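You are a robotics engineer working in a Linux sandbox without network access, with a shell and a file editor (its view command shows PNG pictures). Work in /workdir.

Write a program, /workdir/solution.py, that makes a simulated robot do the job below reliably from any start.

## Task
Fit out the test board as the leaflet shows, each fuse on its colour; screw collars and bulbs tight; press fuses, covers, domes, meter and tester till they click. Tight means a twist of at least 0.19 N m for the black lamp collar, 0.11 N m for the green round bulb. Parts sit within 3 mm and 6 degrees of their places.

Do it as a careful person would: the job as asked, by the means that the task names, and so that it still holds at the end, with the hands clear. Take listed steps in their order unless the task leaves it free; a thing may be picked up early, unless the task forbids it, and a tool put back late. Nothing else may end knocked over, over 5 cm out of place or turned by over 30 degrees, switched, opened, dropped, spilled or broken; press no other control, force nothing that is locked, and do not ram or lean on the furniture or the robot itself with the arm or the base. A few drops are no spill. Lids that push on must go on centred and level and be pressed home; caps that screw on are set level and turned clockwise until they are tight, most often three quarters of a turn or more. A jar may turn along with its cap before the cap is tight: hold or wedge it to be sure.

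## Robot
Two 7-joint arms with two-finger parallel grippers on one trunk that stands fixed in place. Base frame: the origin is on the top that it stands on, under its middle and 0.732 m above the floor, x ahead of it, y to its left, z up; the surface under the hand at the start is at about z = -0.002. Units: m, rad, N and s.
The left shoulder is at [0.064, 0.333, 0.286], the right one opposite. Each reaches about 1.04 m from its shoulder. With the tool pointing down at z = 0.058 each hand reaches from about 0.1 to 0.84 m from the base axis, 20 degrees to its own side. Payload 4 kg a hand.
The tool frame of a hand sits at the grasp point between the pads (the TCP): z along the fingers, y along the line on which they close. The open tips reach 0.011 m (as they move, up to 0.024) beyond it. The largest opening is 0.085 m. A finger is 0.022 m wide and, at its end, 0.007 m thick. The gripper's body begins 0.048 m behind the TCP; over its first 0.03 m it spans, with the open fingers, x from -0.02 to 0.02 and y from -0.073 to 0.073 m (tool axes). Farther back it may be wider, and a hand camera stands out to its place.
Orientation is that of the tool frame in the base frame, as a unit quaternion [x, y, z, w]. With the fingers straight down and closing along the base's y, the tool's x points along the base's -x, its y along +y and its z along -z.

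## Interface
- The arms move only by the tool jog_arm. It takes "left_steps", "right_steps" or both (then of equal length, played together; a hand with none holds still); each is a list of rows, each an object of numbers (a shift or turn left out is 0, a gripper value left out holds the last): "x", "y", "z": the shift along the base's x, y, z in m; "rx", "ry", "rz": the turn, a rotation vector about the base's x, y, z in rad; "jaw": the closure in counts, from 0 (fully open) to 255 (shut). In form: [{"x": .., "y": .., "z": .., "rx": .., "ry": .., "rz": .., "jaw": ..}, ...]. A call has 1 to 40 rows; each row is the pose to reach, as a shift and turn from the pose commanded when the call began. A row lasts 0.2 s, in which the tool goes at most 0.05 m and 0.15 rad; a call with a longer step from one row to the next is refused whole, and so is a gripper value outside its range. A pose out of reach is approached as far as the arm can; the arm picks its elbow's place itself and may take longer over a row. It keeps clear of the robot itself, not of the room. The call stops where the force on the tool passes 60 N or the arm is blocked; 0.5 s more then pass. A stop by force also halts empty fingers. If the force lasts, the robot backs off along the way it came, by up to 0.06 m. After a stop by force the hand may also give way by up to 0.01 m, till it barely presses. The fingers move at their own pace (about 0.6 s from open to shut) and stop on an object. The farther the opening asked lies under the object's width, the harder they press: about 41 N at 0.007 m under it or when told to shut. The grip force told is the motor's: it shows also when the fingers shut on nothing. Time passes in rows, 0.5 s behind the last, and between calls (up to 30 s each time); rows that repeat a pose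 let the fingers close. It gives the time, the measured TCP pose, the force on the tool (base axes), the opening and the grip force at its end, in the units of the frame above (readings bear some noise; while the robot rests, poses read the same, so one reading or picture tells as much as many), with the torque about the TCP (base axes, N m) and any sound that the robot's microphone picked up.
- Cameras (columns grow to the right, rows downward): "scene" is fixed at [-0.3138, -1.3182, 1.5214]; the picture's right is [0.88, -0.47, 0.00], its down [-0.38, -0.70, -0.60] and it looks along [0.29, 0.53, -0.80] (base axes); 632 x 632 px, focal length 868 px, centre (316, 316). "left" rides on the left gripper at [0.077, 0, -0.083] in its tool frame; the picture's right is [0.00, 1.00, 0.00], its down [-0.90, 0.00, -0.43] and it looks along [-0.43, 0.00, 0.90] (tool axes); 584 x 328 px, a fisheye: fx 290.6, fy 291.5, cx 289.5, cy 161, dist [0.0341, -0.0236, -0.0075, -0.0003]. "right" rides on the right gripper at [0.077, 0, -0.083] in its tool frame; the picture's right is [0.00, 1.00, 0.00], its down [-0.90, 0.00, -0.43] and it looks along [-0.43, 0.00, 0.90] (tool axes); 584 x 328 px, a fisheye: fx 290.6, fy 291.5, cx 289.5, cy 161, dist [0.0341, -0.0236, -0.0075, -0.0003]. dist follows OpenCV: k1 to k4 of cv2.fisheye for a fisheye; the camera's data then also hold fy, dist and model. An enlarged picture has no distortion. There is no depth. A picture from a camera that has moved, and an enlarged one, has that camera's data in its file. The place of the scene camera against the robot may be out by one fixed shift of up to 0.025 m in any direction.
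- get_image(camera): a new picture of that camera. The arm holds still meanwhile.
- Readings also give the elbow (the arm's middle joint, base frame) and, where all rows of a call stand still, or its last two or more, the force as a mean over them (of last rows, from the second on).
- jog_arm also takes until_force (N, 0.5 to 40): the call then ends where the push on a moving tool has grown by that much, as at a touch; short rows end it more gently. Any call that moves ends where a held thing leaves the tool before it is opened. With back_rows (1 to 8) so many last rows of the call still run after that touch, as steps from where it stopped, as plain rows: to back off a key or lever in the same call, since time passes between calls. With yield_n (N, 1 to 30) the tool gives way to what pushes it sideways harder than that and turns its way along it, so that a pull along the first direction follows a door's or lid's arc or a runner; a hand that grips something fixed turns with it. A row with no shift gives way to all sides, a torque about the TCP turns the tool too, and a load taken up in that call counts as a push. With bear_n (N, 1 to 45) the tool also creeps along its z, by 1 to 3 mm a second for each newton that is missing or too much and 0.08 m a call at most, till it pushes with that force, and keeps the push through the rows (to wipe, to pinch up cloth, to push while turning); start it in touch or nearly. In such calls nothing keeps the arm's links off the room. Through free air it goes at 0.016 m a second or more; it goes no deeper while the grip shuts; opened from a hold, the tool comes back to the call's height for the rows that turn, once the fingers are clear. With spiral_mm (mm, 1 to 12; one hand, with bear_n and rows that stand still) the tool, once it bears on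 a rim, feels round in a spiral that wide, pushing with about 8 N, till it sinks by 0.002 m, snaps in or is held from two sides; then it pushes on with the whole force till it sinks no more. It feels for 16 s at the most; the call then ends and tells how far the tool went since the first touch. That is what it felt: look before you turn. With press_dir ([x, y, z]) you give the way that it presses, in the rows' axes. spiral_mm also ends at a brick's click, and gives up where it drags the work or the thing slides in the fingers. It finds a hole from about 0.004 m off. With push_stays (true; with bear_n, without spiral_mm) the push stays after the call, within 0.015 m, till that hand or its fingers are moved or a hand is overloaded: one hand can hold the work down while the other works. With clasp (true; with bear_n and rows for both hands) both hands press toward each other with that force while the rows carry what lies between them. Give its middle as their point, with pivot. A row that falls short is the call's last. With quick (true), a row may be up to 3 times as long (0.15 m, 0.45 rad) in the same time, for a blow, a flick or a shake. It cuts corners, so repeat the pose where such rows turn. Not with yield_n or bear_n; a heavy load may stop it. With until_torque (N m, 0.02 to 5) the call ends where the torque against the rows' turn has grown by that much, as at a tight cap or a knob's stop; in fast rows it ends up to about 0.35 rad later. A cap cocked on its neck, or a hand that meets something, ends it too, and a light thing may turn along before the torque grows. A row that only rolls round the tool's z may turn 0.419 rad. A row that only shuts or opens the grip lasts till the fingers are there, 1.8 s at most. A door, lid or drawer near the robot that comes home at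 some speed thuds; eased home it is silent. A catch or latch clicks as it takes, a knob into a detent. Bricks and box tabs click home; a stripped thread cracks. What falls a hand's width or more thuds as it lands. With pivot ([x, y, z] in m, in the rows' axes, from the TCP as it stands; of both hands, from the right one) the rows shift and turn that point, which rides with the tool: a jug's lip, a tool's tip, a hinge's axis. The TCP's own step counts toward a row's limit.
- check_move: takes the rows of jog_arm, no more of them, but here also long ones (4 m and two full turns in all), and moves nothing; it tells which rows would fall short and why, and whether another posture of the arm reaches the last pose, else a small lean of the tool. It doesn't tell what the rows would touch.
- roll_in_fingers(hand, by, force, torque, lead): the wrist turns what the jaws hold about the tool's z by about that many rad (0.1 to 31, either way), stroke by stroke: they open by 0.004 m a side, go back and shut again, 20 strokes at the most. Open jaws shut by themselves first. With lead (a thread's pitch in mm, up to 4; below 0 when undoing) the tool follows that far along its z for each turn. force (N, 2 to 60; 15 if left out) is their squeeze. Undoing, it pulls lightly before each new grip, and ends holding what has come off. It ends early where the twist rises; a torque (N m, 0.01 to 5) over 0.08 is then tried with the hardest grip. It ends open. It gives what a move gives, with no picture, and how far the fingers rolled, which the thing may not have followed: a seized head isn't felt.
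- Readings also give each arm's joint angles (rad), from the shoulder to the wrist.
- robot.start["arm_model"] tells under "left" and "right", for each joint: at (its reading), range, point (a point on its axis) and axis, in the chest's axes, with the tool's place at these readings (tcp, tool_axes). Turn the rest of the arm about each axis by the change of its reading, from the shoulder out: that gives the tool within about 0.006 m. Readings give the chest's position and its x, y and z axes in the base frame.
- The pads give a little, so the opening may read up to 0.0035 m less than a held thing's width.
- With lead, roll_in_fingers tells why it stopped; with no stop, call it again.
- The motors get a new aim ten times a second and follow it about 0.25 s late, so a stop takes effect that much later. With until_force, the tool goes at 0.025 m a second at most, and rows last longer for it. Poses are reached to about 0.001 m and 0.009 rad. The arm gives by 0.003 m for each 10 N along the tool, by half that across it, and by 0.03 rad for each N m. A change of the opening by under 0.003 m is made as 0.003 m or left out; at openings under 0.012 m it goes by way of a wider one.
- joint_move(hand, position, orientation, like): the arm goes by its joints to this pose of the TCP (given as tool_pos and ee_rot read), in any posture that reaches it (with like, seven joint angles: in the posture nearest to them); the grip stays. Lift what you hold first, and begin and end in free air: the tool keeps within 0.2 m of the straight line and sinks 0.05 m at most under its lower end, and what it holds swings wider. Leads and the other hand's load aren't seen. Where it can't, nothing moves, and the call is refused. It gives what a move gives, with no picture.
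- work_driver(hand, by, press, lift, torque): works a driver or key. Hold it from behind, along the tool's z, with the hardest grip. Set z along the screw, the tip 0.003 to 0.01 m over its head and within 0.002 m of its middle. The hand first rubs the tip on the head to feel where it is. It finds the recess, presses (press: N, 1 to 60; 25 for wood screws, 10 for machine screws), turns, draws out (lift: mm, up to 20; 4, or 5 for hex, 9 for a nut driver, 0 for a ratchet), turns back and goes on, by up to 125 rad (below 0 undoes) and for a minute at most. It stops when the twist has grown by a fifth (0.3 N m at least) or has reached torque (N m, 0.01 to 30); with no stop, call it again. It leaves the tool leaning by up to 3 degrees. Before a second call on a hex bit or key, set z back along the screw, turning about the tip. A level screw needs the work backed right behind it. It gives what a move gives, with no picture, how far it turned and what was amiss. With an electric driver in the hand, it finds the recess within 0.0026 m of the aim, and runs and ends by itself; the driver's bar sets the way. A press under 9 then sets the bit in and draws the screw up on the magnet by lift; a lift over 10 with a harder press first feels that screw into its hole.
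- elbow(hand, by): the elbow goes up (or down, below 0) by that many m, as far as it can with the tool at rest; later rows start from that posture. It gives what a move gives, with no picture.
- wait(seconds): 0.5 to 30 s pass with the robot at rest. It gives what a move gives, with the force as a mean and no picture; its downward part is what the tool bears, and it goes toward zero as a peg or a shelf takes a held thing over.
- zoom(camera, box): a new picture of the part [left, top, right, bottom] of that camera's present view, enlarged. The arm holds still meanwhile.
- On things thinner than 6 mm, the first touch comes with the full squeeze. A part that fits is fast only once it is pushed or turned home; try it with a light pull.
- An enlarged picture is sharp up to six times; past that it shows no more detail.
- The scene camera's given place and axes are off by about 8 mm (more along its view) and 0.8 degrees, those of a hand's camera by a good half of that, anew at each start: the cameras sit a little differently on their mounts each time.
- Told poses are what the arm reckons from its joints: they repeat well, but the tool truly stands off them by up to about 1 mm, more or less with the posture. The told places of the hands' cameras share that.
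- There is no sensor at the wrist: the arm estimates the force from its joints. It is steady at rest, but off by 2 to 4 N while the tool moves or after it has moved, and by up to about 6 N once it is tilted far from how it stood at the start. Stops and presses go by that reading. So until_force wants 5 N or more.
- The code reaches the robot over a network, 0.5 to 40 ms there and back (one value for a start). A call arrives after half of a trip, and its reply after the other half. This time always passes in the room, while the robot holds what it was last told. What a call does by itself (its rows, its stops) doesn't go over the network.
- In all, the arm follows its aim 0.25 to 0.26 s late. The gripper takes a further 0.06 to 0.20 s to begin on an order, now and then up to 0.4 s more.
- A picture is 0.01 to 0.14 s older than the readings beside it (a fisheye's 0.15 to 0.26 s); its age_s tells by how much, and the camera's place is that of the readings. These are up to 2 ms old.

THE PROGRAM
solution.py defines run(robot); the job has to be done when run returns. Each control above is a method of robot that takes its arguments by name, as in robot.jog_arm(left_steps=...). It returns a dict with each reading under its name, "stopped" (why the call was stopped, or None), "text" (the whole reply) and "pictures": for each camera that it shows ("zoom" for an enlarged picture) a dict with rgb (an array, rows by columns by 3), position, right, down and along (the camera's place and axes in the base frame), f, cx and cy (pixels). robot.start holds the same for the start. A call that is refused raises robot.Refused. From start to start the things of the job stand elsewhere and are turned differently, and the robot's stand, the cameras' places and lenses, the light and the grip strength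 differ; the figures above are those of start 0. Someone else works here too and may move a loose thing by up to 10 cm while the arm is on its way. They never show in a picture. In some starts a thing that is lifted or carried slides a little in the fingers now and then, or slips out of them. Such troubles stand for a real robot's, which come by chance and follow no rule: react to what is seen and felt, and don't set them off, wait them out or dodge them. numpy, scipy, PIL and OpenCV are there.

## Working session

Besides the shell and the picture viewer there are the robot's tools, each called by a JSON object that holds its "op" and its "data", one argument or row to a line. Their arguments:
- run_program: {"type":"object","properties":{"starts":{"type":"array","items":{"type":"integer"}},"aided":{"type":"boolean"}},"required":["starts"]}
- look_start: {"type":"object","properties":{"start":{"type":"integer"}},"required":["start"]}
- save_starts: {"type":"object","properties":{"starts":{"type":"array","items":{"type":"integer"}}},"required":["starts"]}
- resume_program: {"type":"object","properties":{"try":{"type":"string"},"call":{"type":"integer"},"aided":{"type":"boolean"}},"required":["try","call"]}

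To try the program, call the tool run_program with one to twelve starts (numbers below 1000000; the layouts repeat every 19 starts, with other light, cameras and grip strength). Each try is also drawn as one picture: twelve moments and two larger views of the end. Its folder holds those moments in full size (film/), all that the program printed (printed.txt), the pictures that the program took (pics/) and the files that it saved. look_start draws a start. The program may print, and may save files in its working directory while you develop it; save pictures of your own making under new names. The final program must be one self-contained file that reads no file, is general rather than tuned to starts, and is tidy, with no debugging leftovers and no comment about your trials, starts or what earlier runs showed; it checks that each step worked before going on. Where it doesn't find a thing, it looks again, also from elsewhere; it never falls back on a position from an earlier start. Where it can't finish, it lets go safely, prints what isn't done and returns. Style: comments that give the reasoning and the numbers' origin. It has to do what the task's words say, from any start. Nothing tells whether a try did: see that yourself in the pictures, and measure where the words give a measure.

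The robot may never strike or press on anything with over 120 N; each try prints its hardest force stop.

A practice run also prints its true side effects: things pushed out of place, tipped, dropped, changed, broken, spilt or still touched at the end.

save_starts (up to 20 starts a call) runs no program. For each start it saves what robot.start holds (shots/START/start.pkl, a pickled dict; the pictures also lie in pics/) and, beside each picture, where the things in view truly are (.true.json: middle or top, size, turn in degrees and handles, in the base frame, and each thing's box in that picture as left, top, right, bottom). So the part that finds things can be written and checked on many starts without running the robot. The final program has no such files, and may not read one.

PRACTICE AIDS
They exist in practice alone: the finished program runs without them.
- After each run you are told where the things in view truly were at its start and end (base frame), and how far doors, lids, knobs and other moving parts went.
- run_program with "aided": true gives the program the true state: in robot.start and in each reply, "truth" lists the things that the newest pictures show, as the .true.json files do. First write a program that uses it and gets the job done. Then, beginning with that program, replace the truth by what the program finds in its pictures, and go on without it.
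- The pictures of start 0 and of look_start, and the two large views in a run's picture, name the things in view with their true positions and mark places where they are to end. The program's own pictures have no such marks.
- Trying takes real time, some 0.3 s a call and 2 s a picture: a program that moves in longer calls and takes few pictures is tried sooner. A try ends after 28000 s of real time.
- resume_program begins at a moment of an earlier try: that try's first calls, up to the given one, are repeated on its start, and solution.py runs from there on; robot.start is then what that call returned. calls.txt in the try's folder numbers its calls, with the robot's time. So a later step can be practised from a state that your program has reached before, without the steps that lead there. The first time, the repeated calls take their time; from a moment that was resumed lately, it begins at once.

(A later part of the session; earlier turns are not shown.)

{"op": "run_program", "data": {
  "starts": [155,172,174,183,184,185,186,187,188,189,193,200]
}}

```text
start 155: the program ran to its end; ended at 1172 s after 562 calls; force stops 0; side effects: none; picture: runs/033_start155/film.png
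truly, at the start (base frame, m): porcelain tumbler switch middle [0.425, -0.586, 0.011], turned 35.0 degrees; porcelain lamp holder middle [0.387, -1.059, 0.006], turned -171.0 degrees; porcelain tumbler switch middle [0.506, -0.303, 0.011], turned -124.0 degrees; porcelain lamp holder middle [0.228, -1.0, 0.006], turned -100.0 degrees; red cartridge fuse middle [0.166, -0.228, 0.002], turned 64.0 degrees; yellow cartridge fuse middle [0.439, -0.226, 0.002], turned -74.0 degrees; blue cartridge fuse middle [0.234, -0.179, 0.002], turned 84.0 degrees; porcelain fuse cover middle [0.305, -0.311, 0.007], turned 97.0 degrees; porcelain fuse cover middle [0.423, -0.124, 0.007], turned -143.0 degrees; porcelain fuse cover middle [0.052, -0.198, 0.007], turned -14.0 degrees; brown switch dome middle [0.452, -0.492, 0.004], turned -15.0 degrees; brown switch dome middle [0.183, -1.14, 0.004], turned -38.0 degrees; square volt meter middle [0.547, -0.475, 0.007], turned -73.0 degrees; orange socket tester middle [0.32, -0.986, 0.013], turned 141.0 degrees; black lamp collar middle [-0.028, -1.034, 0.006], turned -77.0 degrees; black lamp collar middle [0.083, -0.915, 0.006], turned 156.0 degrees
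truly, at the end (base frame, m): porcelain tumbler switch middle [0.201, -0.659, 0.035], turned -94.0 degrees; porcelain lamp holder middle [0.298, -0.753, 0.03], turned 180.0 degrees; porcelain tumbler switch middle [0.194, -0.744, 0.035], turned 85.0 degrees; porcelain lamp holder middle [0.304, -0.666, 0.03], turned -77.0 degrees; red cartridge fuse middle [0.218, -0.457, 0.028], turned -95.0 degrees; yellow cartridge fuse middle [0.212, -0.515, 0.028], turned -95.0 degrees; blue cartridge fuse middle [0.208, -0.572, 0.028], turned 85.0 degrees; porcelain fuse cover middle [0.217, -0.457, 0.031], turned 85.0 degrees; porcelain fuse cover middle [0.213, -0.515, 0.031], turned 85.0 degrees; porcelain fuse cover middle [0.208, -0.572, 0.031], turned -95.0 degrees; brown switch dome middle [0.201, -0.658, 0.028], turned -68.0 degrees; brown switch dome middle [0.194, -0.744, 0.028], turned 63.0 degrees; square volt meter middle [0.32, -0.48, 0.026], turned -95.0 degrees; orange socket tester middle [0.314, -0.565, 0.035], turned -95.0 degrees; black lamp collar middle [0.305, -0.666, 0.03], turned -20.0 degrees; black lamp collar middle [0.298, -0.752, 0.03], turned -178.0 degrees
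Trying again: this cover belongs on another fuse
Trying again: this cover belongs on another fuse
Trying again: this cover belongs on another fuse
Trying again: a move was cut short: stopped in row 5 (right hand): the held thing left the tool; the commanded pose is now the measured one
Trying again: a move was cut short: stopped in row 5 (right hand): the held thing left the tool; the commanded pose is now the measured one
The board is fitted out.

start 172: the program ran to its end; ended at 1107 s after 500 calls; force stops 0; side effects: none; picture: runs/033_start172/film.png
truly, at the start (base frame, m): porcelain tumbler switch middle [0.635, 0.357, 0.013], turned 134.0 degrees; porcelain lamp holder middle [0.459, -0.32, 0.008], turned 91.0 degrees; porcelain tumbler switch middle [0.689, 0.169, 0.013], turned 13.0 degrees; porcelain lamp holder middle [0.404, -0.428, 0.008], turned -80.0 degrees; red cartridge fuse middle [0.443, 0.555, 0.004], turned 97.0 degrees; yellow cartridge fuse middle [0.349, 0.388, 0.004], turned -134.0 degrees; blue cartridge fuse middle [0.185, 0.173, 0.004], turned 158.0 degrees; porcelain fuse cover middle [0.452, 0.345, 0.008], turned -103.0 degrees; porcelain fuse cover middle [0.369, 0.48, 0.008], turned -125.0 degrees; porcelain fuse cover middle [0.677, 0.502, 0.008], turned -118.0 degrees; brown switch dome middle [0.514, 0.452, 0.005], turned 110.0 degrees; brown switch dome middle [0.248, -0.399, 0.005], turned -97.0 degrees; square volt meter middle [0.592, 0.27, 0.009], turned 88.0 degrees; orange socket tester middle [0.062, -0.212, 0.014], turned -118.0 degrees; black lamp collar middle [0.314, -0.313, 0.007], turned -140.0 degrees; black lamp collar middle [0.519, 0.005, 0.007], turned -86.0 degrees
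truly, at the end (base frame, m): porcelain tumbler switch middle [0.31, 0.025, 0.037], turned 80.0 degrees; porcelain lamp holder middle [0.412, 0.006, 0.032], turned 146.0 degrees; porcelain tumbler switch middle [0.295, -0.059, 0.037], turned 80.0 degrees; porcelain lamp holder middle [0.397, -0.078, 0.032], turned -36.0 degrees; red cartridge fuse middle [0.348, 0.224, 0.03], turned 79.0 degrees; yellow cartridge fuse middle [0.337, 0.167, 0.03], turned -101.0 degrees; blue cartridge fuse middle [0.327, 0.11, 0.03], turned 79.0 degrees; porcelain fuse cover middle [0.347, 0.224, 0.033], turned -101.0 degrees; porcelain fuse cover middle [0.337, 0.167, 0.033], turned 79.0 degrees; porcelain fuse cover middle [0.326, 0.11, 0.033], turned -101.0 degrees; brown switch dome middle [0.31, 0.026, 0.03], turned 30.0 degrees; brown switch dome middle [0.295, -0.059, 0.03], turned -77.0 degrees; square volt meter middle [0.447, 0.191, 0.027], turned -101.0 degrees; orange socket tester middle [0.432, 0.107, 0.036], turned -101.0 degrees; black lamp collar middle [0.397, -0.078, 0.032], turned -110.0 degrees; black lamp collar middle [0.413, 0.007, 0.032], turned -67.0 degrees
The board is fitted out.

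start 174: the program ran to its end; ended at 1454 s after 644 calls; force stops 0; side effects: none; picture: runs/033_start174/film.png
truly, at the start (base frame, m): porcelain tumbler switch middle [0.425, -0.586, 0.015], turned 35.0 degrees; porcelain lamp holder middle [0.387, -1.059, 0.01], turned -171.0 degrees; porcelain tumbler switch middle [0.506, -0.303, 0.015], turned -124.0 degrees; porcelain lamp holder middle [0.228, -1.0, 0.01], turned -100.0 degrees; red cartridge fuse middle [0.166, -0.228, 0.006], turned 64.0 degrees; yellow cartridge fuse middle [0.439, -0.226, 0.006], turned -74.0 degrees; blue cartridge fuse middle [0.234, -0.179, 0.006], turned 84.0 degrees; porcelain fuse cover middle [0.305, -0.311, 0.011], turned 97.0 degrees; porcelain fuse cover middle [0.423, -0.124, 0.011], turned -143.0 degrees; porcelain fuse cover middle [0.052, -0.198, 0.011], turned -14.0 degrees; brown switch dome middle [0.452, -0.492, 0.008], turned -15.0 degrees; brown switch dome middle [0.183, -1.14, 0.008], turned -38.0 degrees; square volt meter middle [0.547, -0.475, 0.011], turned -73.0 degrees; orange socket tester middle [0.32, -0.986, 0.017], turned 141.0 degrees; black lamp collar middle [-0.028, -1.034, 0.01], turned -77.0 degrees; black lamp collar middle [0.083, -0.915, 0.01], turned 156.0 degrees
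truly, at the end (base frame, m): porcelain tumbler switch middle [0.195, -0.743, 0.039], turned 85.0 degrees; porcelain lamp holder middle [0.298, -0.753, 0.034], turned 173.0 degrees; porcelain tumbler switch middle [0.201, -0.659, 0.039], turned 85.0 degrees; porcelain lamp holder middle [0.306, -0.667, 0.034], turned -79.0 degrees; red cartridge fuse middle [0.218, -0.457, 0.032], turned -95.0 degrees; yellow cartridge fuse middle [0.212, -0.515, 0.032], turned -95.0 degrees; blue cartridge fuse middle [0.208, -0.572, 0.032], turned 85.0 degrees; porcelain fuse cover middle [0.217, -0.457, 0.035], turned 85.0 degrees; porcelain fuse cover middle [0.213, -0.515, 0.035], turned 85.0 degrees; porcelain fuse cover middle [0.208, -0.572, 0.035], turned 85.0 degrees; brown switch dome middle [0.201, -0.658, 0.032], turned -68.0 degrees; brown switch dome middle [0.194, -0.744, 0.032], turned 53.0 degrees; square volt meter middle [0.32, -0.48, 0.029], turned -95.0 degrees; orange socket tester middle [0.314, -0.565, 0.039], turned -95.0 degrees; black lamp collar middle [0.298, -0.752, 0.034], turned -43.0 degrees; black lamp collar middle [0.305, -0.666, 0.034], turned -164.0 degrees
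Trying again: this cover belongs on another fuse
Trying again: this cover belongs on another fuse
Trying again: a move was cut short: stopped in row 5 (right hand): the held thing left the tool; the commanded pose is now the measured one
Trying again: the bulb does not go in
Trying again: the bulb does not go in
Trying again: the bulb does not sit in the fingers as it should
Trying again: the bulb does not sit in the fingers as it should
The board is fitted out.

start 183: the program ran to its end; ended at 1144 s after 542 calls; force stops 0; side effects: none; picture: runs/033_start183/film.png
truly, at the start (base frame, m): porcelain tumbler switch middle [0.483, -0.097, 0.01], turned -134.0 degrees; porcelain lamp holder middle [0.157, -0.343, 0.005], turned -143.0 degrees; porcelain tumbler switch middle [0.597, 0.154, 0.01], turned 134.0 degrees; porcelain lamp holder middle [0.286, -0.503, 0.005], turned -4.0 degrees; red cartridge fuse middle [0.358, 0.132, 0.001], turned -88.0 degrees; yellow cartridge fuse middle [0.456, 0.105, 0.001], turned 121.0 degrees; blue cartridge fuse middle [0.163, -0.092, 0.001], turned -133.0 degrees; porcelain fuse cover middle [0.577, 0.074, 0.006], turned 114.0 degrees; porcelain fuse cover middle [0.162, 0.155, 0.006], turned 152.0 degrees; porcelain fuse cover middle [0.501, 0.371, 0.006], turned -133.0 degrees; brown switch dome middle [0.338, 0.233, 0.003], turned 108.0 degrees; brown switch dome middle [0.508, -0.656, 0.003], turned 70.0 degrees; square volt meter middle [0.501, -0.009, 0.006], turned 98.0 degrees; orange socket tester middle [0.19, -0.227, 0.012], turned -19.0 degrees; black lamp collar middle [0.479, -0.539, 0.005], turned -138.0 degrees; black lamp collar middle [0.162, -0.544, 0.005], turned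 124.0 degrees
truly, at the end (base frame, m): porcelain tumbler switch middle [0.28, -0.207, 0.034], turned -87.0 degrees; porcelain lamp holder middle [0.386, -0.292, 0.029], turned 35.0 degrees; porcelain tumbler switch middle [0.283, -0.293, 0.034], turned 92.0 degrees; porcelain lamp holder middle [0.385, -0.205, 0.029], turned 62.0 degrees; red cartridge fuse middle [0.277, -0.005, 0.027], turned 91.0 degrees; yellow cartridge fuse middle [0.278, -0.063, 0.027], turned 91.0 degrees; blue cartridge fuse middle [0.28, -0.121, 0.027], turned -89.0 degrees; porcelain fuse cover middle [0.277, -0.005, 0.03], turned 91.0 degrees; porcelain fuse cover middle [0.278, -0.063, 0.03], turned 91.0 degrees; porcelain fuse cover middle [0.279, -0.121, 0.03], turned -89.0 degrees; brown switch dome middle [0.282, -0.293, 0.027], turned 48.0 degrees; brown switch dome middle [0.281, -0.207, 0.027], turned 161.0 degrees; square volt meter middle [0.381, -0.018, 0.024], turned -89.0 degrees; orange socket tester middle [0.383, -0.103, 0.033], turned -89.0 degrees; black lamp collar middle [0.385, -0.205, 0.029], turned -91.0 degrees; black lamp collar middle [0.386, -0.291, 0.029], turned 167.0 degrees
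Trying again: the red fuse is not where it was
Trying again: the bulb does not sit in the fingers as it should
Trying again: the bulb does not sit in the fingers as it should
The board is fitted out.

start 184: the program ran to its end; ended at 1013 s after 453 calls; force stops 0; side effects: none; picture: runs/033_start184/film.png
truly, at the start (base frame, m): porcelain tumbler switch middle [0.405, 0.074, 0.018], turned -169.0 degrees; porcelain lamp holder middle [0.151, -0.468, 0.013], turned 60.0 degrees; porcelain tumbler switch middle [0.433, 0.326, 0.018], turned -121.0 degrees; porcelain lamp holder middle [0.289, -0.527, 0.013], turned 41.0 degrees; red cartridge fuse middle [0.075, 0.097, 0.009], turned 79.0 degrees; yellow cartridge fuse middle [0.402, 0.161, 0.009], turned -157.0 degrees; blue cartridge fuse middle [0.545, 0.092, 0.009], turned 101.0 degrees; porcelain fuse cover middle [0.225, 0.17, 0.014], turned 3.0 degrees; porcelain fuse cover middle [0.314, 0.139, 0.014], turned -78.0 degrees; porcelain fuse cover middle [0.365, 0.257, 0.014], turned -17.0 degrees; brown switch dome middle [0.227, 0.3, 0.011], turned 152.0 degrees; brown switch dome middle [0.206, -0.581, 0.011], turned -136.0 degrees; square volt meter middle [0.297, 0.057, 0.014], turned -162.0 degrees; orange socket tester middle [0.486, -0.338, 0.02], turned -15.0 degrees; black lamp collar middle [0.5, -0.589, 0.013], turned 19.0 degrees; black lamp collar middle [0.635, -0.567, 0.013], turned 166.0 degrees
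truly, at the end (base frame, m): porcelain tumbler switch middle [0.294, -0.231, 0.042], turned 100.0 degrees; porcelain lamp holder middle [0.41, -0.299, 0.037], turned 128.0 degrees; porcelain tumbler switch middle [0.307, -0.316, 0.042], turned 98.0 degrees; porcelain lamp holder middle [0.397, -0.214, 0.037], turned 105.0 degrees; yellow cartridge fuse middle [0.271, -0.088, 0.035], turned 99.0 degrees; blue cartridge fuse middle [0.281, -0.145, 0.035], turned 99.0 degrees; porcelain fuse cover middle [0.262, -0.031, 0.038], turned -81.0 degrees; porcelain fuse cover middle [0.271, -0.088, 0.038], turned -81.0 degrees; porcelain fuse cover middle [0.28, -0.145, 0.038], turned -81.0 degrees; brown switch dome middle [0.294, -0.23, 0.035], turned 146.0 degrees; brown switch dome middle [0.307, -0.315, 0.035], turned -81.0 degrees; square volt meter middle [0.367, -0.029, 0.032], turned -81.0 degrees; orange socket tester middle [0.381, -0.113, 0.042], turned -81.0 degrees; black lamp collar middle [0.41, -0.299, 0.037], turned 60.0 degrees; black lamp collar middle [0.396, -0.214, 0.037], turned -141.0 degrees; green round bulb middle [0.41, -0.299, 0.065], turned 7.0 degrees
The board is fitted out.

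start 185: the program ran to its end; ended at 1044 s after 477 calls; force stops 0; side effects: none; picture: runs/033_start185/film.png
truly, at the start (base frame, m): porcelain tumbler switch middle [0.503, -0.124, 0.011], turned -161.0 degrees; porcelain lamp holder middle [0.466, -0.191, 0.006], turned -85.0 degrees; porcelain tumbler switch middle [0.576, 0.292, 0.011], turned 71.0 degrees; porcelain lamp holder middle [0.497, -0.48, 0.006], turned -61.0 degrees; red cartridge fuse middle [0.492, 0.322, 0.002], turned -37.0 degrees; yellow cartridge fuse middle [0.124, 0.225, 0.002], turned 26.0 degrees; blue cartridge fuse middle [0.312, 0.417, 0.002], turned 127.0 degrees; porcelain fuse cover middle [0.669, 0.171, 0.007], turned -17.0 degrees; porcelain fuse cover middle [0.427, 0.393, 0.007], turned 76.0 degrees; porcelain fuse cover middle [0.238, 0.397, 0.007], turned -5.0 degrees; brown switch dome middle [0.497, 0.231, 0.004], turned 160.0 degrees; brown switch dome middle [0.186, -0.396, 0.004], turned -67.0 degrees; square volt meter middle [0.512, 0.003, 0.007], turned -144.0 degrees; orange socket tester middle [0.138, 0.007, 0.013], turned -125.0 degrees; black lamp collar middle [0.412, -0.461, 0.006], turned -17.0 degrees; black lamp collar middle [0.113, -0.078, 0.006], turned -142.0 degrees
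truly, at the end (base frame, m): porcelain tumbler switch middle [0.27, -0.121, 0.035], turned 79.0 degrees; porcelain lamp holder middle [0.39, -0.057, 0.03], turned -88.0 degrees; porcelain tumbler switch middle [0.287, -0.036, 0.035], turned -102.0 degrees; porcelain lamp holder middle [0.373, -0.141, 0.03], turned -16.0 degrees; red cartridge fuse middle [0.328, 0.162, 0.028], turned -101.0 degrees; yellow cartridge fuse middle [0.315, 0.105, 0.028], turned 79.0 degrees; blue cartridge fuse middle [0.305, 0.048, 0.028], turned 79.0 degrees; porcelain fuse cover middle [0.327, 0.162, 0.031], turned -101.0 degrees; porcelain fuse cover middle [0.316, 0.105, 0.031], turned 79.0 degrees; porcelain fuse cover middle [0.304, 0.048, 0.031], turned -101.0 degrees; brown switch dome middle [0.287, -0.036, 0.028], turned 98.0 degrees; brown switch dome middle [0.27, -0.12, 0.028], turned 177.0 degrees; square volt meter middle [0.426, 0.127, 0.026], turned -101.0 degrees; orange socket tester middle [0.41, 0.043, 0.035], turned -102.0 degrees; black lamp collar middle [0.389, -0.056, 0.03], turned 34.0 degrees; black lamp collar middle [0.372, -0.141, 0.03], turned 163.0 degrees
Trying again: this cover belongs on another fuse
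Trying again: this cover belongs on another fuse
Trying again: this cover belongs on another fuse
The board is fitted out.

start 186: the program ran to its end; ended at 1046 s after 493 calls; force stops 0; side effects: none; picture: runs/033_start186/film.png
truly, at the start (base frame, m): porcelain tumbler switch middle [0.115, -0.236, 0.013], turned 54.0 degrees; porcelain lamp holder middle [0.476, -0.654, 0.008], turned -66.0 degrees; porcelain tumbler switch middle [0.106, -0.068, 0.013], turned 110.0 degrees; porcelain lamp holder middle [0.41, -0.726, 0.008], turned -35.0 degrees; red cartridge fuse middle [0.17, 0.086, 0.004], turned -79.0 degrees; yellow cartridge fuse middle [0.441, -0.011, 0.004], turned -36.0 degrees; blue cartridge fuse middle [0.385, 0.114, 0.004], turned 50.0 degrees; porcelain fuse cover middle [0.102, 0.098, 0.009], turned 177.0 degrees; porcelain fuse cover middle [0.264, -0.005, 0.009], turned 71.0 degrees; porcelain fuse cover middle [0.36, 0.054, 0.009], turned -95.0 degrees; brown switch dome middle [0.514, -0.127, 0.006], turned -85.0 degrees; brown switch dome middle [0.482, -0.85, 0.006], turned -9.0 degrees; square volt meter middle [0.475, -0.29, 0.009], turned 176.0 degrees; orange socket tester middle [0.158, -0.434, 0.015], turned 115.0 degrees; black lamp collar middle [0.478, -0.374, 0.008], turned -63.0 degrees; black lamp collar middle [0.213, -0.754, 0.008], turned -115.0 degrees
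truly, at the end (base frame, m): porcelain tumbler switch middle [0.25, -0.417, 0.037], turned -94.0 degrees; porcelain lamp holder middle [0.354, -0.424, 0.032], turned -50.0 degrees; porcelain tumbler switch middle [0.243, -0.502, 0.037], turned -94.0 degrees; porcelain lamp holder middle [0.348, -0.51, 0.032], turned -34.0 degrees; red cartridge fuse middle [0.267, -0.215, 0.03], turned -94.0 degrees; yellow cartridge fuse middle [0.262, -0.272, 0.03], turned 86.0 degrees; blue cartridge fuse middle [0.258, -0.33, 0.03], turned 86.0 degrees; porcelain fuse cover middle [0.266, -0.214, 0.033], turned 86.0 degrees; porcelain fuse cover middle [0.261, -0.272, 0.033], turned 85.0 degrees; porcelain fuse cover middle [0.257, -0.33, 0.033], turned -94.0 degrees; brown switch dome middle [0.244, -0.502, 0.03], turned -167.0 degrees; brown switch dome middle [0.25, -0.416, 0.03], turned 66.0 degrees; square volt meter middle [0.368, -0.238, 0.028], turned -94.0 degrees; orange socket tester middle [0.362, -0.322, 0.036], turned -95.0 degrees; black lamp collar middle [0.347, -0.51, 0.032], turned -85.0 degrees; black lamp collar middle [0.354, -0.424, 0.032], turned -63.0 degrees
Trying again: this cover belongs on another fuse
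Trying again: the meter does not go in
Trying again: the lamp holder is not where it was
The board is fitted out.

start 187: the program ran to its end; ended at 1059 s after 489 calls; force stops 0; side effects: none; picture: runs/033_start187/film.png
truly, at the start (base frame, m): porcelain tumbler switch middle [0.543, 0.449, 0.012], turned 69.0 degrees; porcelain lamp holder middle [0.452, -0.503, 0.007], turned -167.0 degrees; porcelain tumbler switch middle [0.097, 0.087, 0.012], turned -88.0 degrees; porcelain lamp holder middle [0.607, -0.459, 0.007], turned 142.0 degrees; red cartridge fuse middle [0.367, 0.463, 0.002], turned -3.0 degrees; yellow cartridge fuse middle [0.194, -0.194, 0.002], turned -160.0 degrees; blue cartridge fuse middle [0.085, 0.159, 0.002], turned -13.0 degrees; porcelain fuse cover middle [0.427, 0.266, 0.007], turned 109.0 degrees; porcelain fuse cover middle [0.248, 0.183, 0.007], turned -114.0 degrees; porcelain fuse cover middle [0.457, 0.176, 0.007], turned 7.0 degrees; brown switch dome middle [0.186, 0.365, 0.004], turned 173.0 degrees; brown switch dome middle [0.251, -0.45, 0.004], turned -108.0 degrees; square volt meter middle [0.517, -0.047, 0.008], turned 123.0 degrees; orange socket tester middle [0.55, -0.243, 0.013], turned 115.0 degrees; black lamp collar middle [0.227, -0.577, 0.006], turned 48.0 degrees; black lamp collar middle [0.574, -0.374, 0.006], turned -16.0 degrees
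truly, at the end (base frame, m): porcelain tumbler switch middle [0.302, -0.144, 0.036], turned -82.0 degrees; porcelain lamp holder middle [0.418, -0.213, 0.031], turned -106.0 degrees; porcelain tumbler switch middle [0.316, -0.229, 0.036], turned -83.0 degrees; porcelain lamp holder middle [0.404, -0.128, 0.031], turned 175.0 degrees; red cartridge fuse middle [0.271, 0.056, 0.028], turned -81.0 degrees; yellow cartridge fuse middle [0.28, -0.001, 0.028], turned -81.0 degrees; blue cartridge fuse middle [0.29, -0.059, 0.028], turned -81.0 degrees; porcelain fuse cover middle [0.271, 0.056, 0.031], turned 99.0 degrees; porcelain fuse cover middle [0.28, -0.002, 0.031], turned -81.0 degrees; porcelain fuse cover middle [0.289, -0.059, 0.031], turned 99.0 degrees; brown switch dome middle [0.315, -0.229, 0.028], turned -115.0 degrees; brown switch dome middle [0.302, -0.144, 0.028], turned 6.0 degrees; square volt meter middle [0.376, 0.057, 0.026], turned -82.0 degrees; orange socket tester middle [0.389, -0.027, 0.035], turned -81.0 degrees; black lamp collar middle [0.405, -0.128, 0.03], turned 117.0 degrees; black lamp collar middle [0.418, -0.213, 0.03], turned 4.0 degrees
Trying again: the lamp holder has slid too far in the fingers
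The board is fitted out.

start 188: the program ran to its end; ended at 1100 s after 493 calls; force stops 0; side effects: none; picture: runs/033_start188/film.png
truly, at the start (base frame, m): porcelain tumbler switch middle [0.182, 0.147, 0.01], turned 151.0 degrees; porcelain lamp holder middle [0.075, -0.522, 0.005], turned -92.0 degrees; porcelain tumbler switch middle [0.282, 0.062, 0.01], turned 40.0 degrees; porcelain lamp holder middle [0.063, -0.421, 0.005], turned 176.0 degrees; red cartridge fuse middle [0.377, 0.076, 0.001], turned -117.0 degrees; yellow cartridge fuse middle [0.412, 0.16, 0.001], turned 104.0 degrees; blue cartridge fuse middle [0.229, 0.258, 0.001], turned 106.0 degrees; porcelain fuse cover middle [0.47, -0.183, 0.006], turned 73.0 degrees; porcelain fuse cover middle [0.447, 0.053, 0.006], turned 178.0 degrees; porcelain fuse cover middle [0.352, 0.245, 0.006], turned -74.0 degrees; brown switch dome middle [0.609, -0.041, 0.003], turned 165.0 degrees; brown switch dome middle [0.362, -0.648, 0.003], turned -96.0 degrees; square volt meter middle [0.471, -0.275, 0.006], turned 10.0 degrees; orange socket tester middle [0.547, -0.62, 0.012], turned -85.0 degrees; black lamp collar middle [0.481, -0.693, 0.005], turned -8.0 degrees; black lamp collar middle [0.214, -0.662, 0.005], turned 64.0 degrees
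truly, at the end (base frame, m): porcelain tumbler switch middle [0.224, -0.343, 0.034], turned -94.0 degrees; porcelain lamp holder middle [0.337, -0.27, 0.029], turned -19.0 degrees; porcelain tumbler switch middle [0.233, -0.259, 0.034], turned 85.0 degrees; porcelain lamp holder middle [0.328, -0.355, 0.029], turned -99.0 degrees; red cartridge fuse middle [0.255, -0.057, 0.027], turned -96.0 degrees; yellow cartridge fuse middle [0.249, -0.115, 0.027], turned 84.0 degrees; blue cartridge fuse middle [0.242, -0.173, 0.027], turned 84.0 degrees; porcelain fuse cover middle [0.255, -0.057, 0.03], turned 84.0 degrees; porcelain fuse cover middle [0.249, -0.115, 0.03], turned -96.0 degrees; porcelain fuse cover middle [0.242, -0.173, 0.03], turned 84.0 degrees; brown switch dome middle [0.233, -0.258, 0.027], turned 111.0 degrees; brown switch dome middle [0.224, -0.344, 0.027], turned -77.0 degrees; square volt meter middle [0.357, -0.083, 0.024], turned -96.0 degrees; orange socket tester middle [0.348, -0.168, 0.033], turned -96.0 degrees; black lamp collar middle [0.337, -0.269, 0.029], turned 49.0 degrees; black lamp collar middle [0.328, -0.355, 0.029], turned 119.0 degrees
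Trying again: this cover belongs on another fuse
The board is fitted out.

start 189: the program ran to its end; ended at 1124 s after 501 calls; force stops 0; side effects: none; picture: runs/033_start189/film.png
truly, at the start (base frame, m): porcelain tumbler switch middle [0.494, 0.048, 0.018], turned 49.0 degrees; porcelain lamp holder middle [0.379, -0.59, 0.013], turned 171.0 degrees; porcelain tumbler switch middle [0.328, 0.265, 0.018], turned 39.0 degrees; porcelain lamp holder middle [0.102, -0.226, 0.013], turned -115.0 degrees; red cartridge fuse middle [0.415, 0.235, 0.008], turned 32.0 degrees; yellow cartridge fuse middle [0.116, 0.248, 0.008], turned -49.0 degrees; blue cartridge fuse middle [0.107, 0.024, 0.008], turned 0.0 degrees; porcelain fuse cover middle [0.172, -0.109, 0.013], turned -177.0 degrees; porcelain fuse cover middle [0.581, 0.153, 0.013], turned 90.0 degrees; porcelain fuse cover middle [0.411, 0.132, 0.013], turned 112.0 degrees; brown switch dome middle [0.506, 0.265, 0.01], turned 172.0 degrees; brown switch dome middle [0.287, -0.563, 0.01], turned -111.0 degrees; square volt meter middle [0.248, 0.154, 0.014], turned 73.0 degrees; orange socket tester middle [0.515, -0.156, 0.019], turned 83.0 degrees; black lamp collar middle [0.712, -0.531, 0.012], turned 105.0 degrees; black lamp collar middle [0.512, -0.636, 0.012], turned 51.0 degrees
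truly, at the end (base frame, m): porcelain tumbler switch middle [0.317, -0.304, 0.042], turned -83.0 degrees; porcelain lamp holder middle [0.408, -0.204, 0.037], turned -125.0 degrees; porcelain tumbler switch middle [0.306, -0.22, 0.042], turned -81.0 degrees; porcelain lamp holder middle [0.421, -0.29, 0.037], turned -83.0 degrees; red cartridge fuse middle [0.276, -0.019, 0.034], turned -82.0 degrees; yellow cartridge fuse middle [0.285, -0.077, 0.035], turned 98.0 degrees; blue cartridge fuse middle [0.293, -0.134, 0.034], turned 98.0 degrees; porcelain fuse cover middle [0.276, -0.019, 0.037], turned 98.0 degrees; porcelain fuse cover middle [0.284, -0.077, 0.037], turned 98.0 degrees; porcelain fuse cover middle [0.293, -0.134, 0.037], turned 98.0 degrees; brown switch dome middle [0.305, -0.219, 0.034], turned 110.0 degrees; brown switch dome middle [0.318, -0.304, 0.034], turned -98.0 degrees; square volt meter middle [0.381, -0.019, 0.032], turned -82.0 degrees; orange socket tester middle [0.394, -0.103, 0.041], turned -82.0 degrees; black lamp collar middle [0.408, -0.204, 0.036], turned 171.0 degrees; black lamp collar middle [0.421, -0.289, 0.036], turned 85.0 degrees
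Trying again: this cover belongs on another fuse
Trying again: this cover belongs on another fuse
Trying again: the switch has been moved
The board is fitted out.

start 193: the program ran to its end; ended at 1174 s after 545 calls; force stops 0; side effects: none; picture: runs/033_start193/film.png
truly, at the start (base frame, m): porcelain tumbler switch middle [0.433, -0.486, 0.018], turned 35.0 degrees; porcelain lamp holder middle [0.395, -0.959, 0.013], turned -171.0 degrees; porcelain tumbler switch middle [0.514, -0.204, 0.018], turned -124.0 degrees; porcelain lamp holder middle [0.236, -0.9, 0.013], turned -100.0 degrees; red cartridge fuse middle [0.174, -0.129, 0.009], turned 64.0 degrees; yellow cartridge fuse middle [0.447, -0.126, 0.009], turned -74.0 degrees; blue cartridge fuse middle [0.242, -0.08, 0.009], turned 84.0 degrees; porcelain fuse cover middle [0.313, -0.211, 0.013], turned 97.0 degrees; porcelain fuse cover middle [0.431, -0.025, 0.013], turned -143.0 degrees; porcelain fuse cover middle [0.06, -0.098, 0.013], turned -14.0 degrees; brown switch dome middle [0.46, -0.392, 0.01], turned -15.0 degrees; brown switch dome middle [0.191, -1.04, 0.01], turned -38.0 degrees; square volt meter middle [0.555, -0.376, 0.014], turned -73.0 degrees; orange socket tester middle [0.328, -0.886, 0.019], turned 141.0 degrees; black lamp collar middle [-0.02, -0.935, 0.012], turned -77.0 degrees; black lamp collar middle [0.091, -0.816, 0.012], turned 156.0 degrees
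truly, at the end (base frame, m): porcelain tumbler switch middle [0.203, -0.644, 0.042], turned 85.0 degrees; porcelain lamp holder middle [0.307, -0.653, 0.037], turned -168.0 degrees; porcelain tumbler switch middle [0.209, -0.559, 0.042], turned 85.0 degrees; porcelain lamp holder middle [0.313, -0.567, 0.037], turned -85.0 degrees; red cartridge fuse middle [0.226, -0.357, 0.035], turned 85.0 degrees; yellow cartridge fuse middle [0.22, -0.415, 0.035], turned -95.0 degrees; blue cartridge fuse middle [0.215, -0.473, 0.035], turned 85.0 degrees; porcelain fuse cover middle [0.225, -0.357, 0.038], turned -95.0 degrees; porcelain fuse cover middle [0.221, -0.415, 0.038], turned 86.0 degrees; porcelain fuse cover middle [0.216, -0.473, 0.038], turned 85.0 degrees; brown switch dome middle [0.209, -0.559, 0.035], turned -61.0 degrees; brown switch dome middle [0.202, -0.644, 0.035], turned -27.0 degrees; square volt meter middle [0.328, -0.38, 0.032], turned -95.0 degrees; orange socket tester middle [0.322, -0.465, 0.041], turned -95.0 degrees; black lamp collar middle [0.313, -0.567, 0.037], turned -22.0 degrees; black lamp collar middle [0.306, -0.653, 0.037], turned -165.0 degrees
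Trying again: a move was cut short: stopped (right hand): the held thing left the tool; the commanded pose is now the measured one
Trying again: this cover belongs on another fuse
Trying again: the fuse cover is not where it was
The board is fitted out.

start 200: the program ran to its end; ended at 1220 s after 571 calls; force stops 0; side effects: none; picture: runs/033_start200/film.png
truly, at the start (base frame, m): porcelain tumbler switch middle [0.551, -0.218, 0.012], turned 150.0 degrees; porcelain lamp holder middle [-0.028, -0.687, 0.007], turned 57.0 degrees; porcelain tumbler switch middle [0.041, -0.146, 0.012], turned -142.0 degrees; porcelain lamp holder middle [0.241, -0.946, 0.007], turned 137.0 degrees; red cartridge fuse middle [0.019, -0.22, 0.003], turned -155.0 degrees; yellow cartridge fuse middle [0.056, -0.444, 0.003], turned 22.0 degrees; blue cartridge fuse middle [0.109, -0.074, 0.003], turned -141.0 degrees; porcelain fuse cover middle [0.411, -0.108, 0.008], turned 153.0 degrees; porcelain fuse cover middle [0.548, -0.088, 0.008], turned -36.0 degrees; porcelain fuse cover middle [0.246, -0.106, 0.008], turned 81.0 degrees; brown switch dome middle [0.433, 0.003, 0.005], turned 8.0 degrees; brown switch dome middle [-0.005, -0.561, 0.005], turned -177.0 degrees; square volt meter middle [0.369, -0.203, 0.008], turned 128.0 degrees; orange socket tester middle [0.038, -0.969, 0.014], turned 97.0 degrees; black lamp collar middle [0.306, -0.856, 0.007], turned 179.0 degrees; black lamp collar middle [0.381, -0.543, 0.007], turned 81.0 degrees
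truly, at the end (base frame, m): porcelain tumbler switch middle [0.17, -0.593, 0.036], turned 93.0 degrees; porcelain lamp holder middle [0.272, -0.607, 0.031], turned 102.0 degrees; porcelain tumbler switch middle [0.182, -0.508, 0.036], turned 82.0 degrees; porcelain lamp holder middle [0.285, -0.523, 0.031], turned 160.0 degrees; red cartridge fuse middle [0.212, -0.308, 0.029], turned 81.0 degrees; yellow cartridge fuse middle [0.202, -0.365, 0.029], turned 81.0 degrees; blue cartridge fuse middle [0.195, -0.422, 0.029], turned 81.0 degrees; porcelain fuse cover middle [0.212, -0.308, 0.032], turned -98.0 degrees; porcelain fuse cover middle [0.203, -0.365, 0.032], turned 81.0 degrees; porcelain fuse cover middle [0.194, -0.422, 0.032], turned -99.0 degrees; brown switch dome middle [0.169, -0.592, 0.029], turned -99.0 degrees; brown switch dome middle [0.182, -0.507, 0.029], turned -175.0 degrees; square volt meter middle [0.312, -0.338, 0.026], turned -99.0 degrees; orange socket tester middle [0.3, -0.422, 0.035], turned -98.0 degrees; black lamp collar middle [0.285, -0.523, 0.031], turned -159.0 degrees; black lamp collar middle [0.272, -0.608, 0.031], turned 57.0 degrees
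Trying again: a move was cut short: stopped in row 5 (left hand): the held thing left the tool; the commanded pose is now the measured one
Trying again: this cover belongs on another fuse
The board is fitted out.
```

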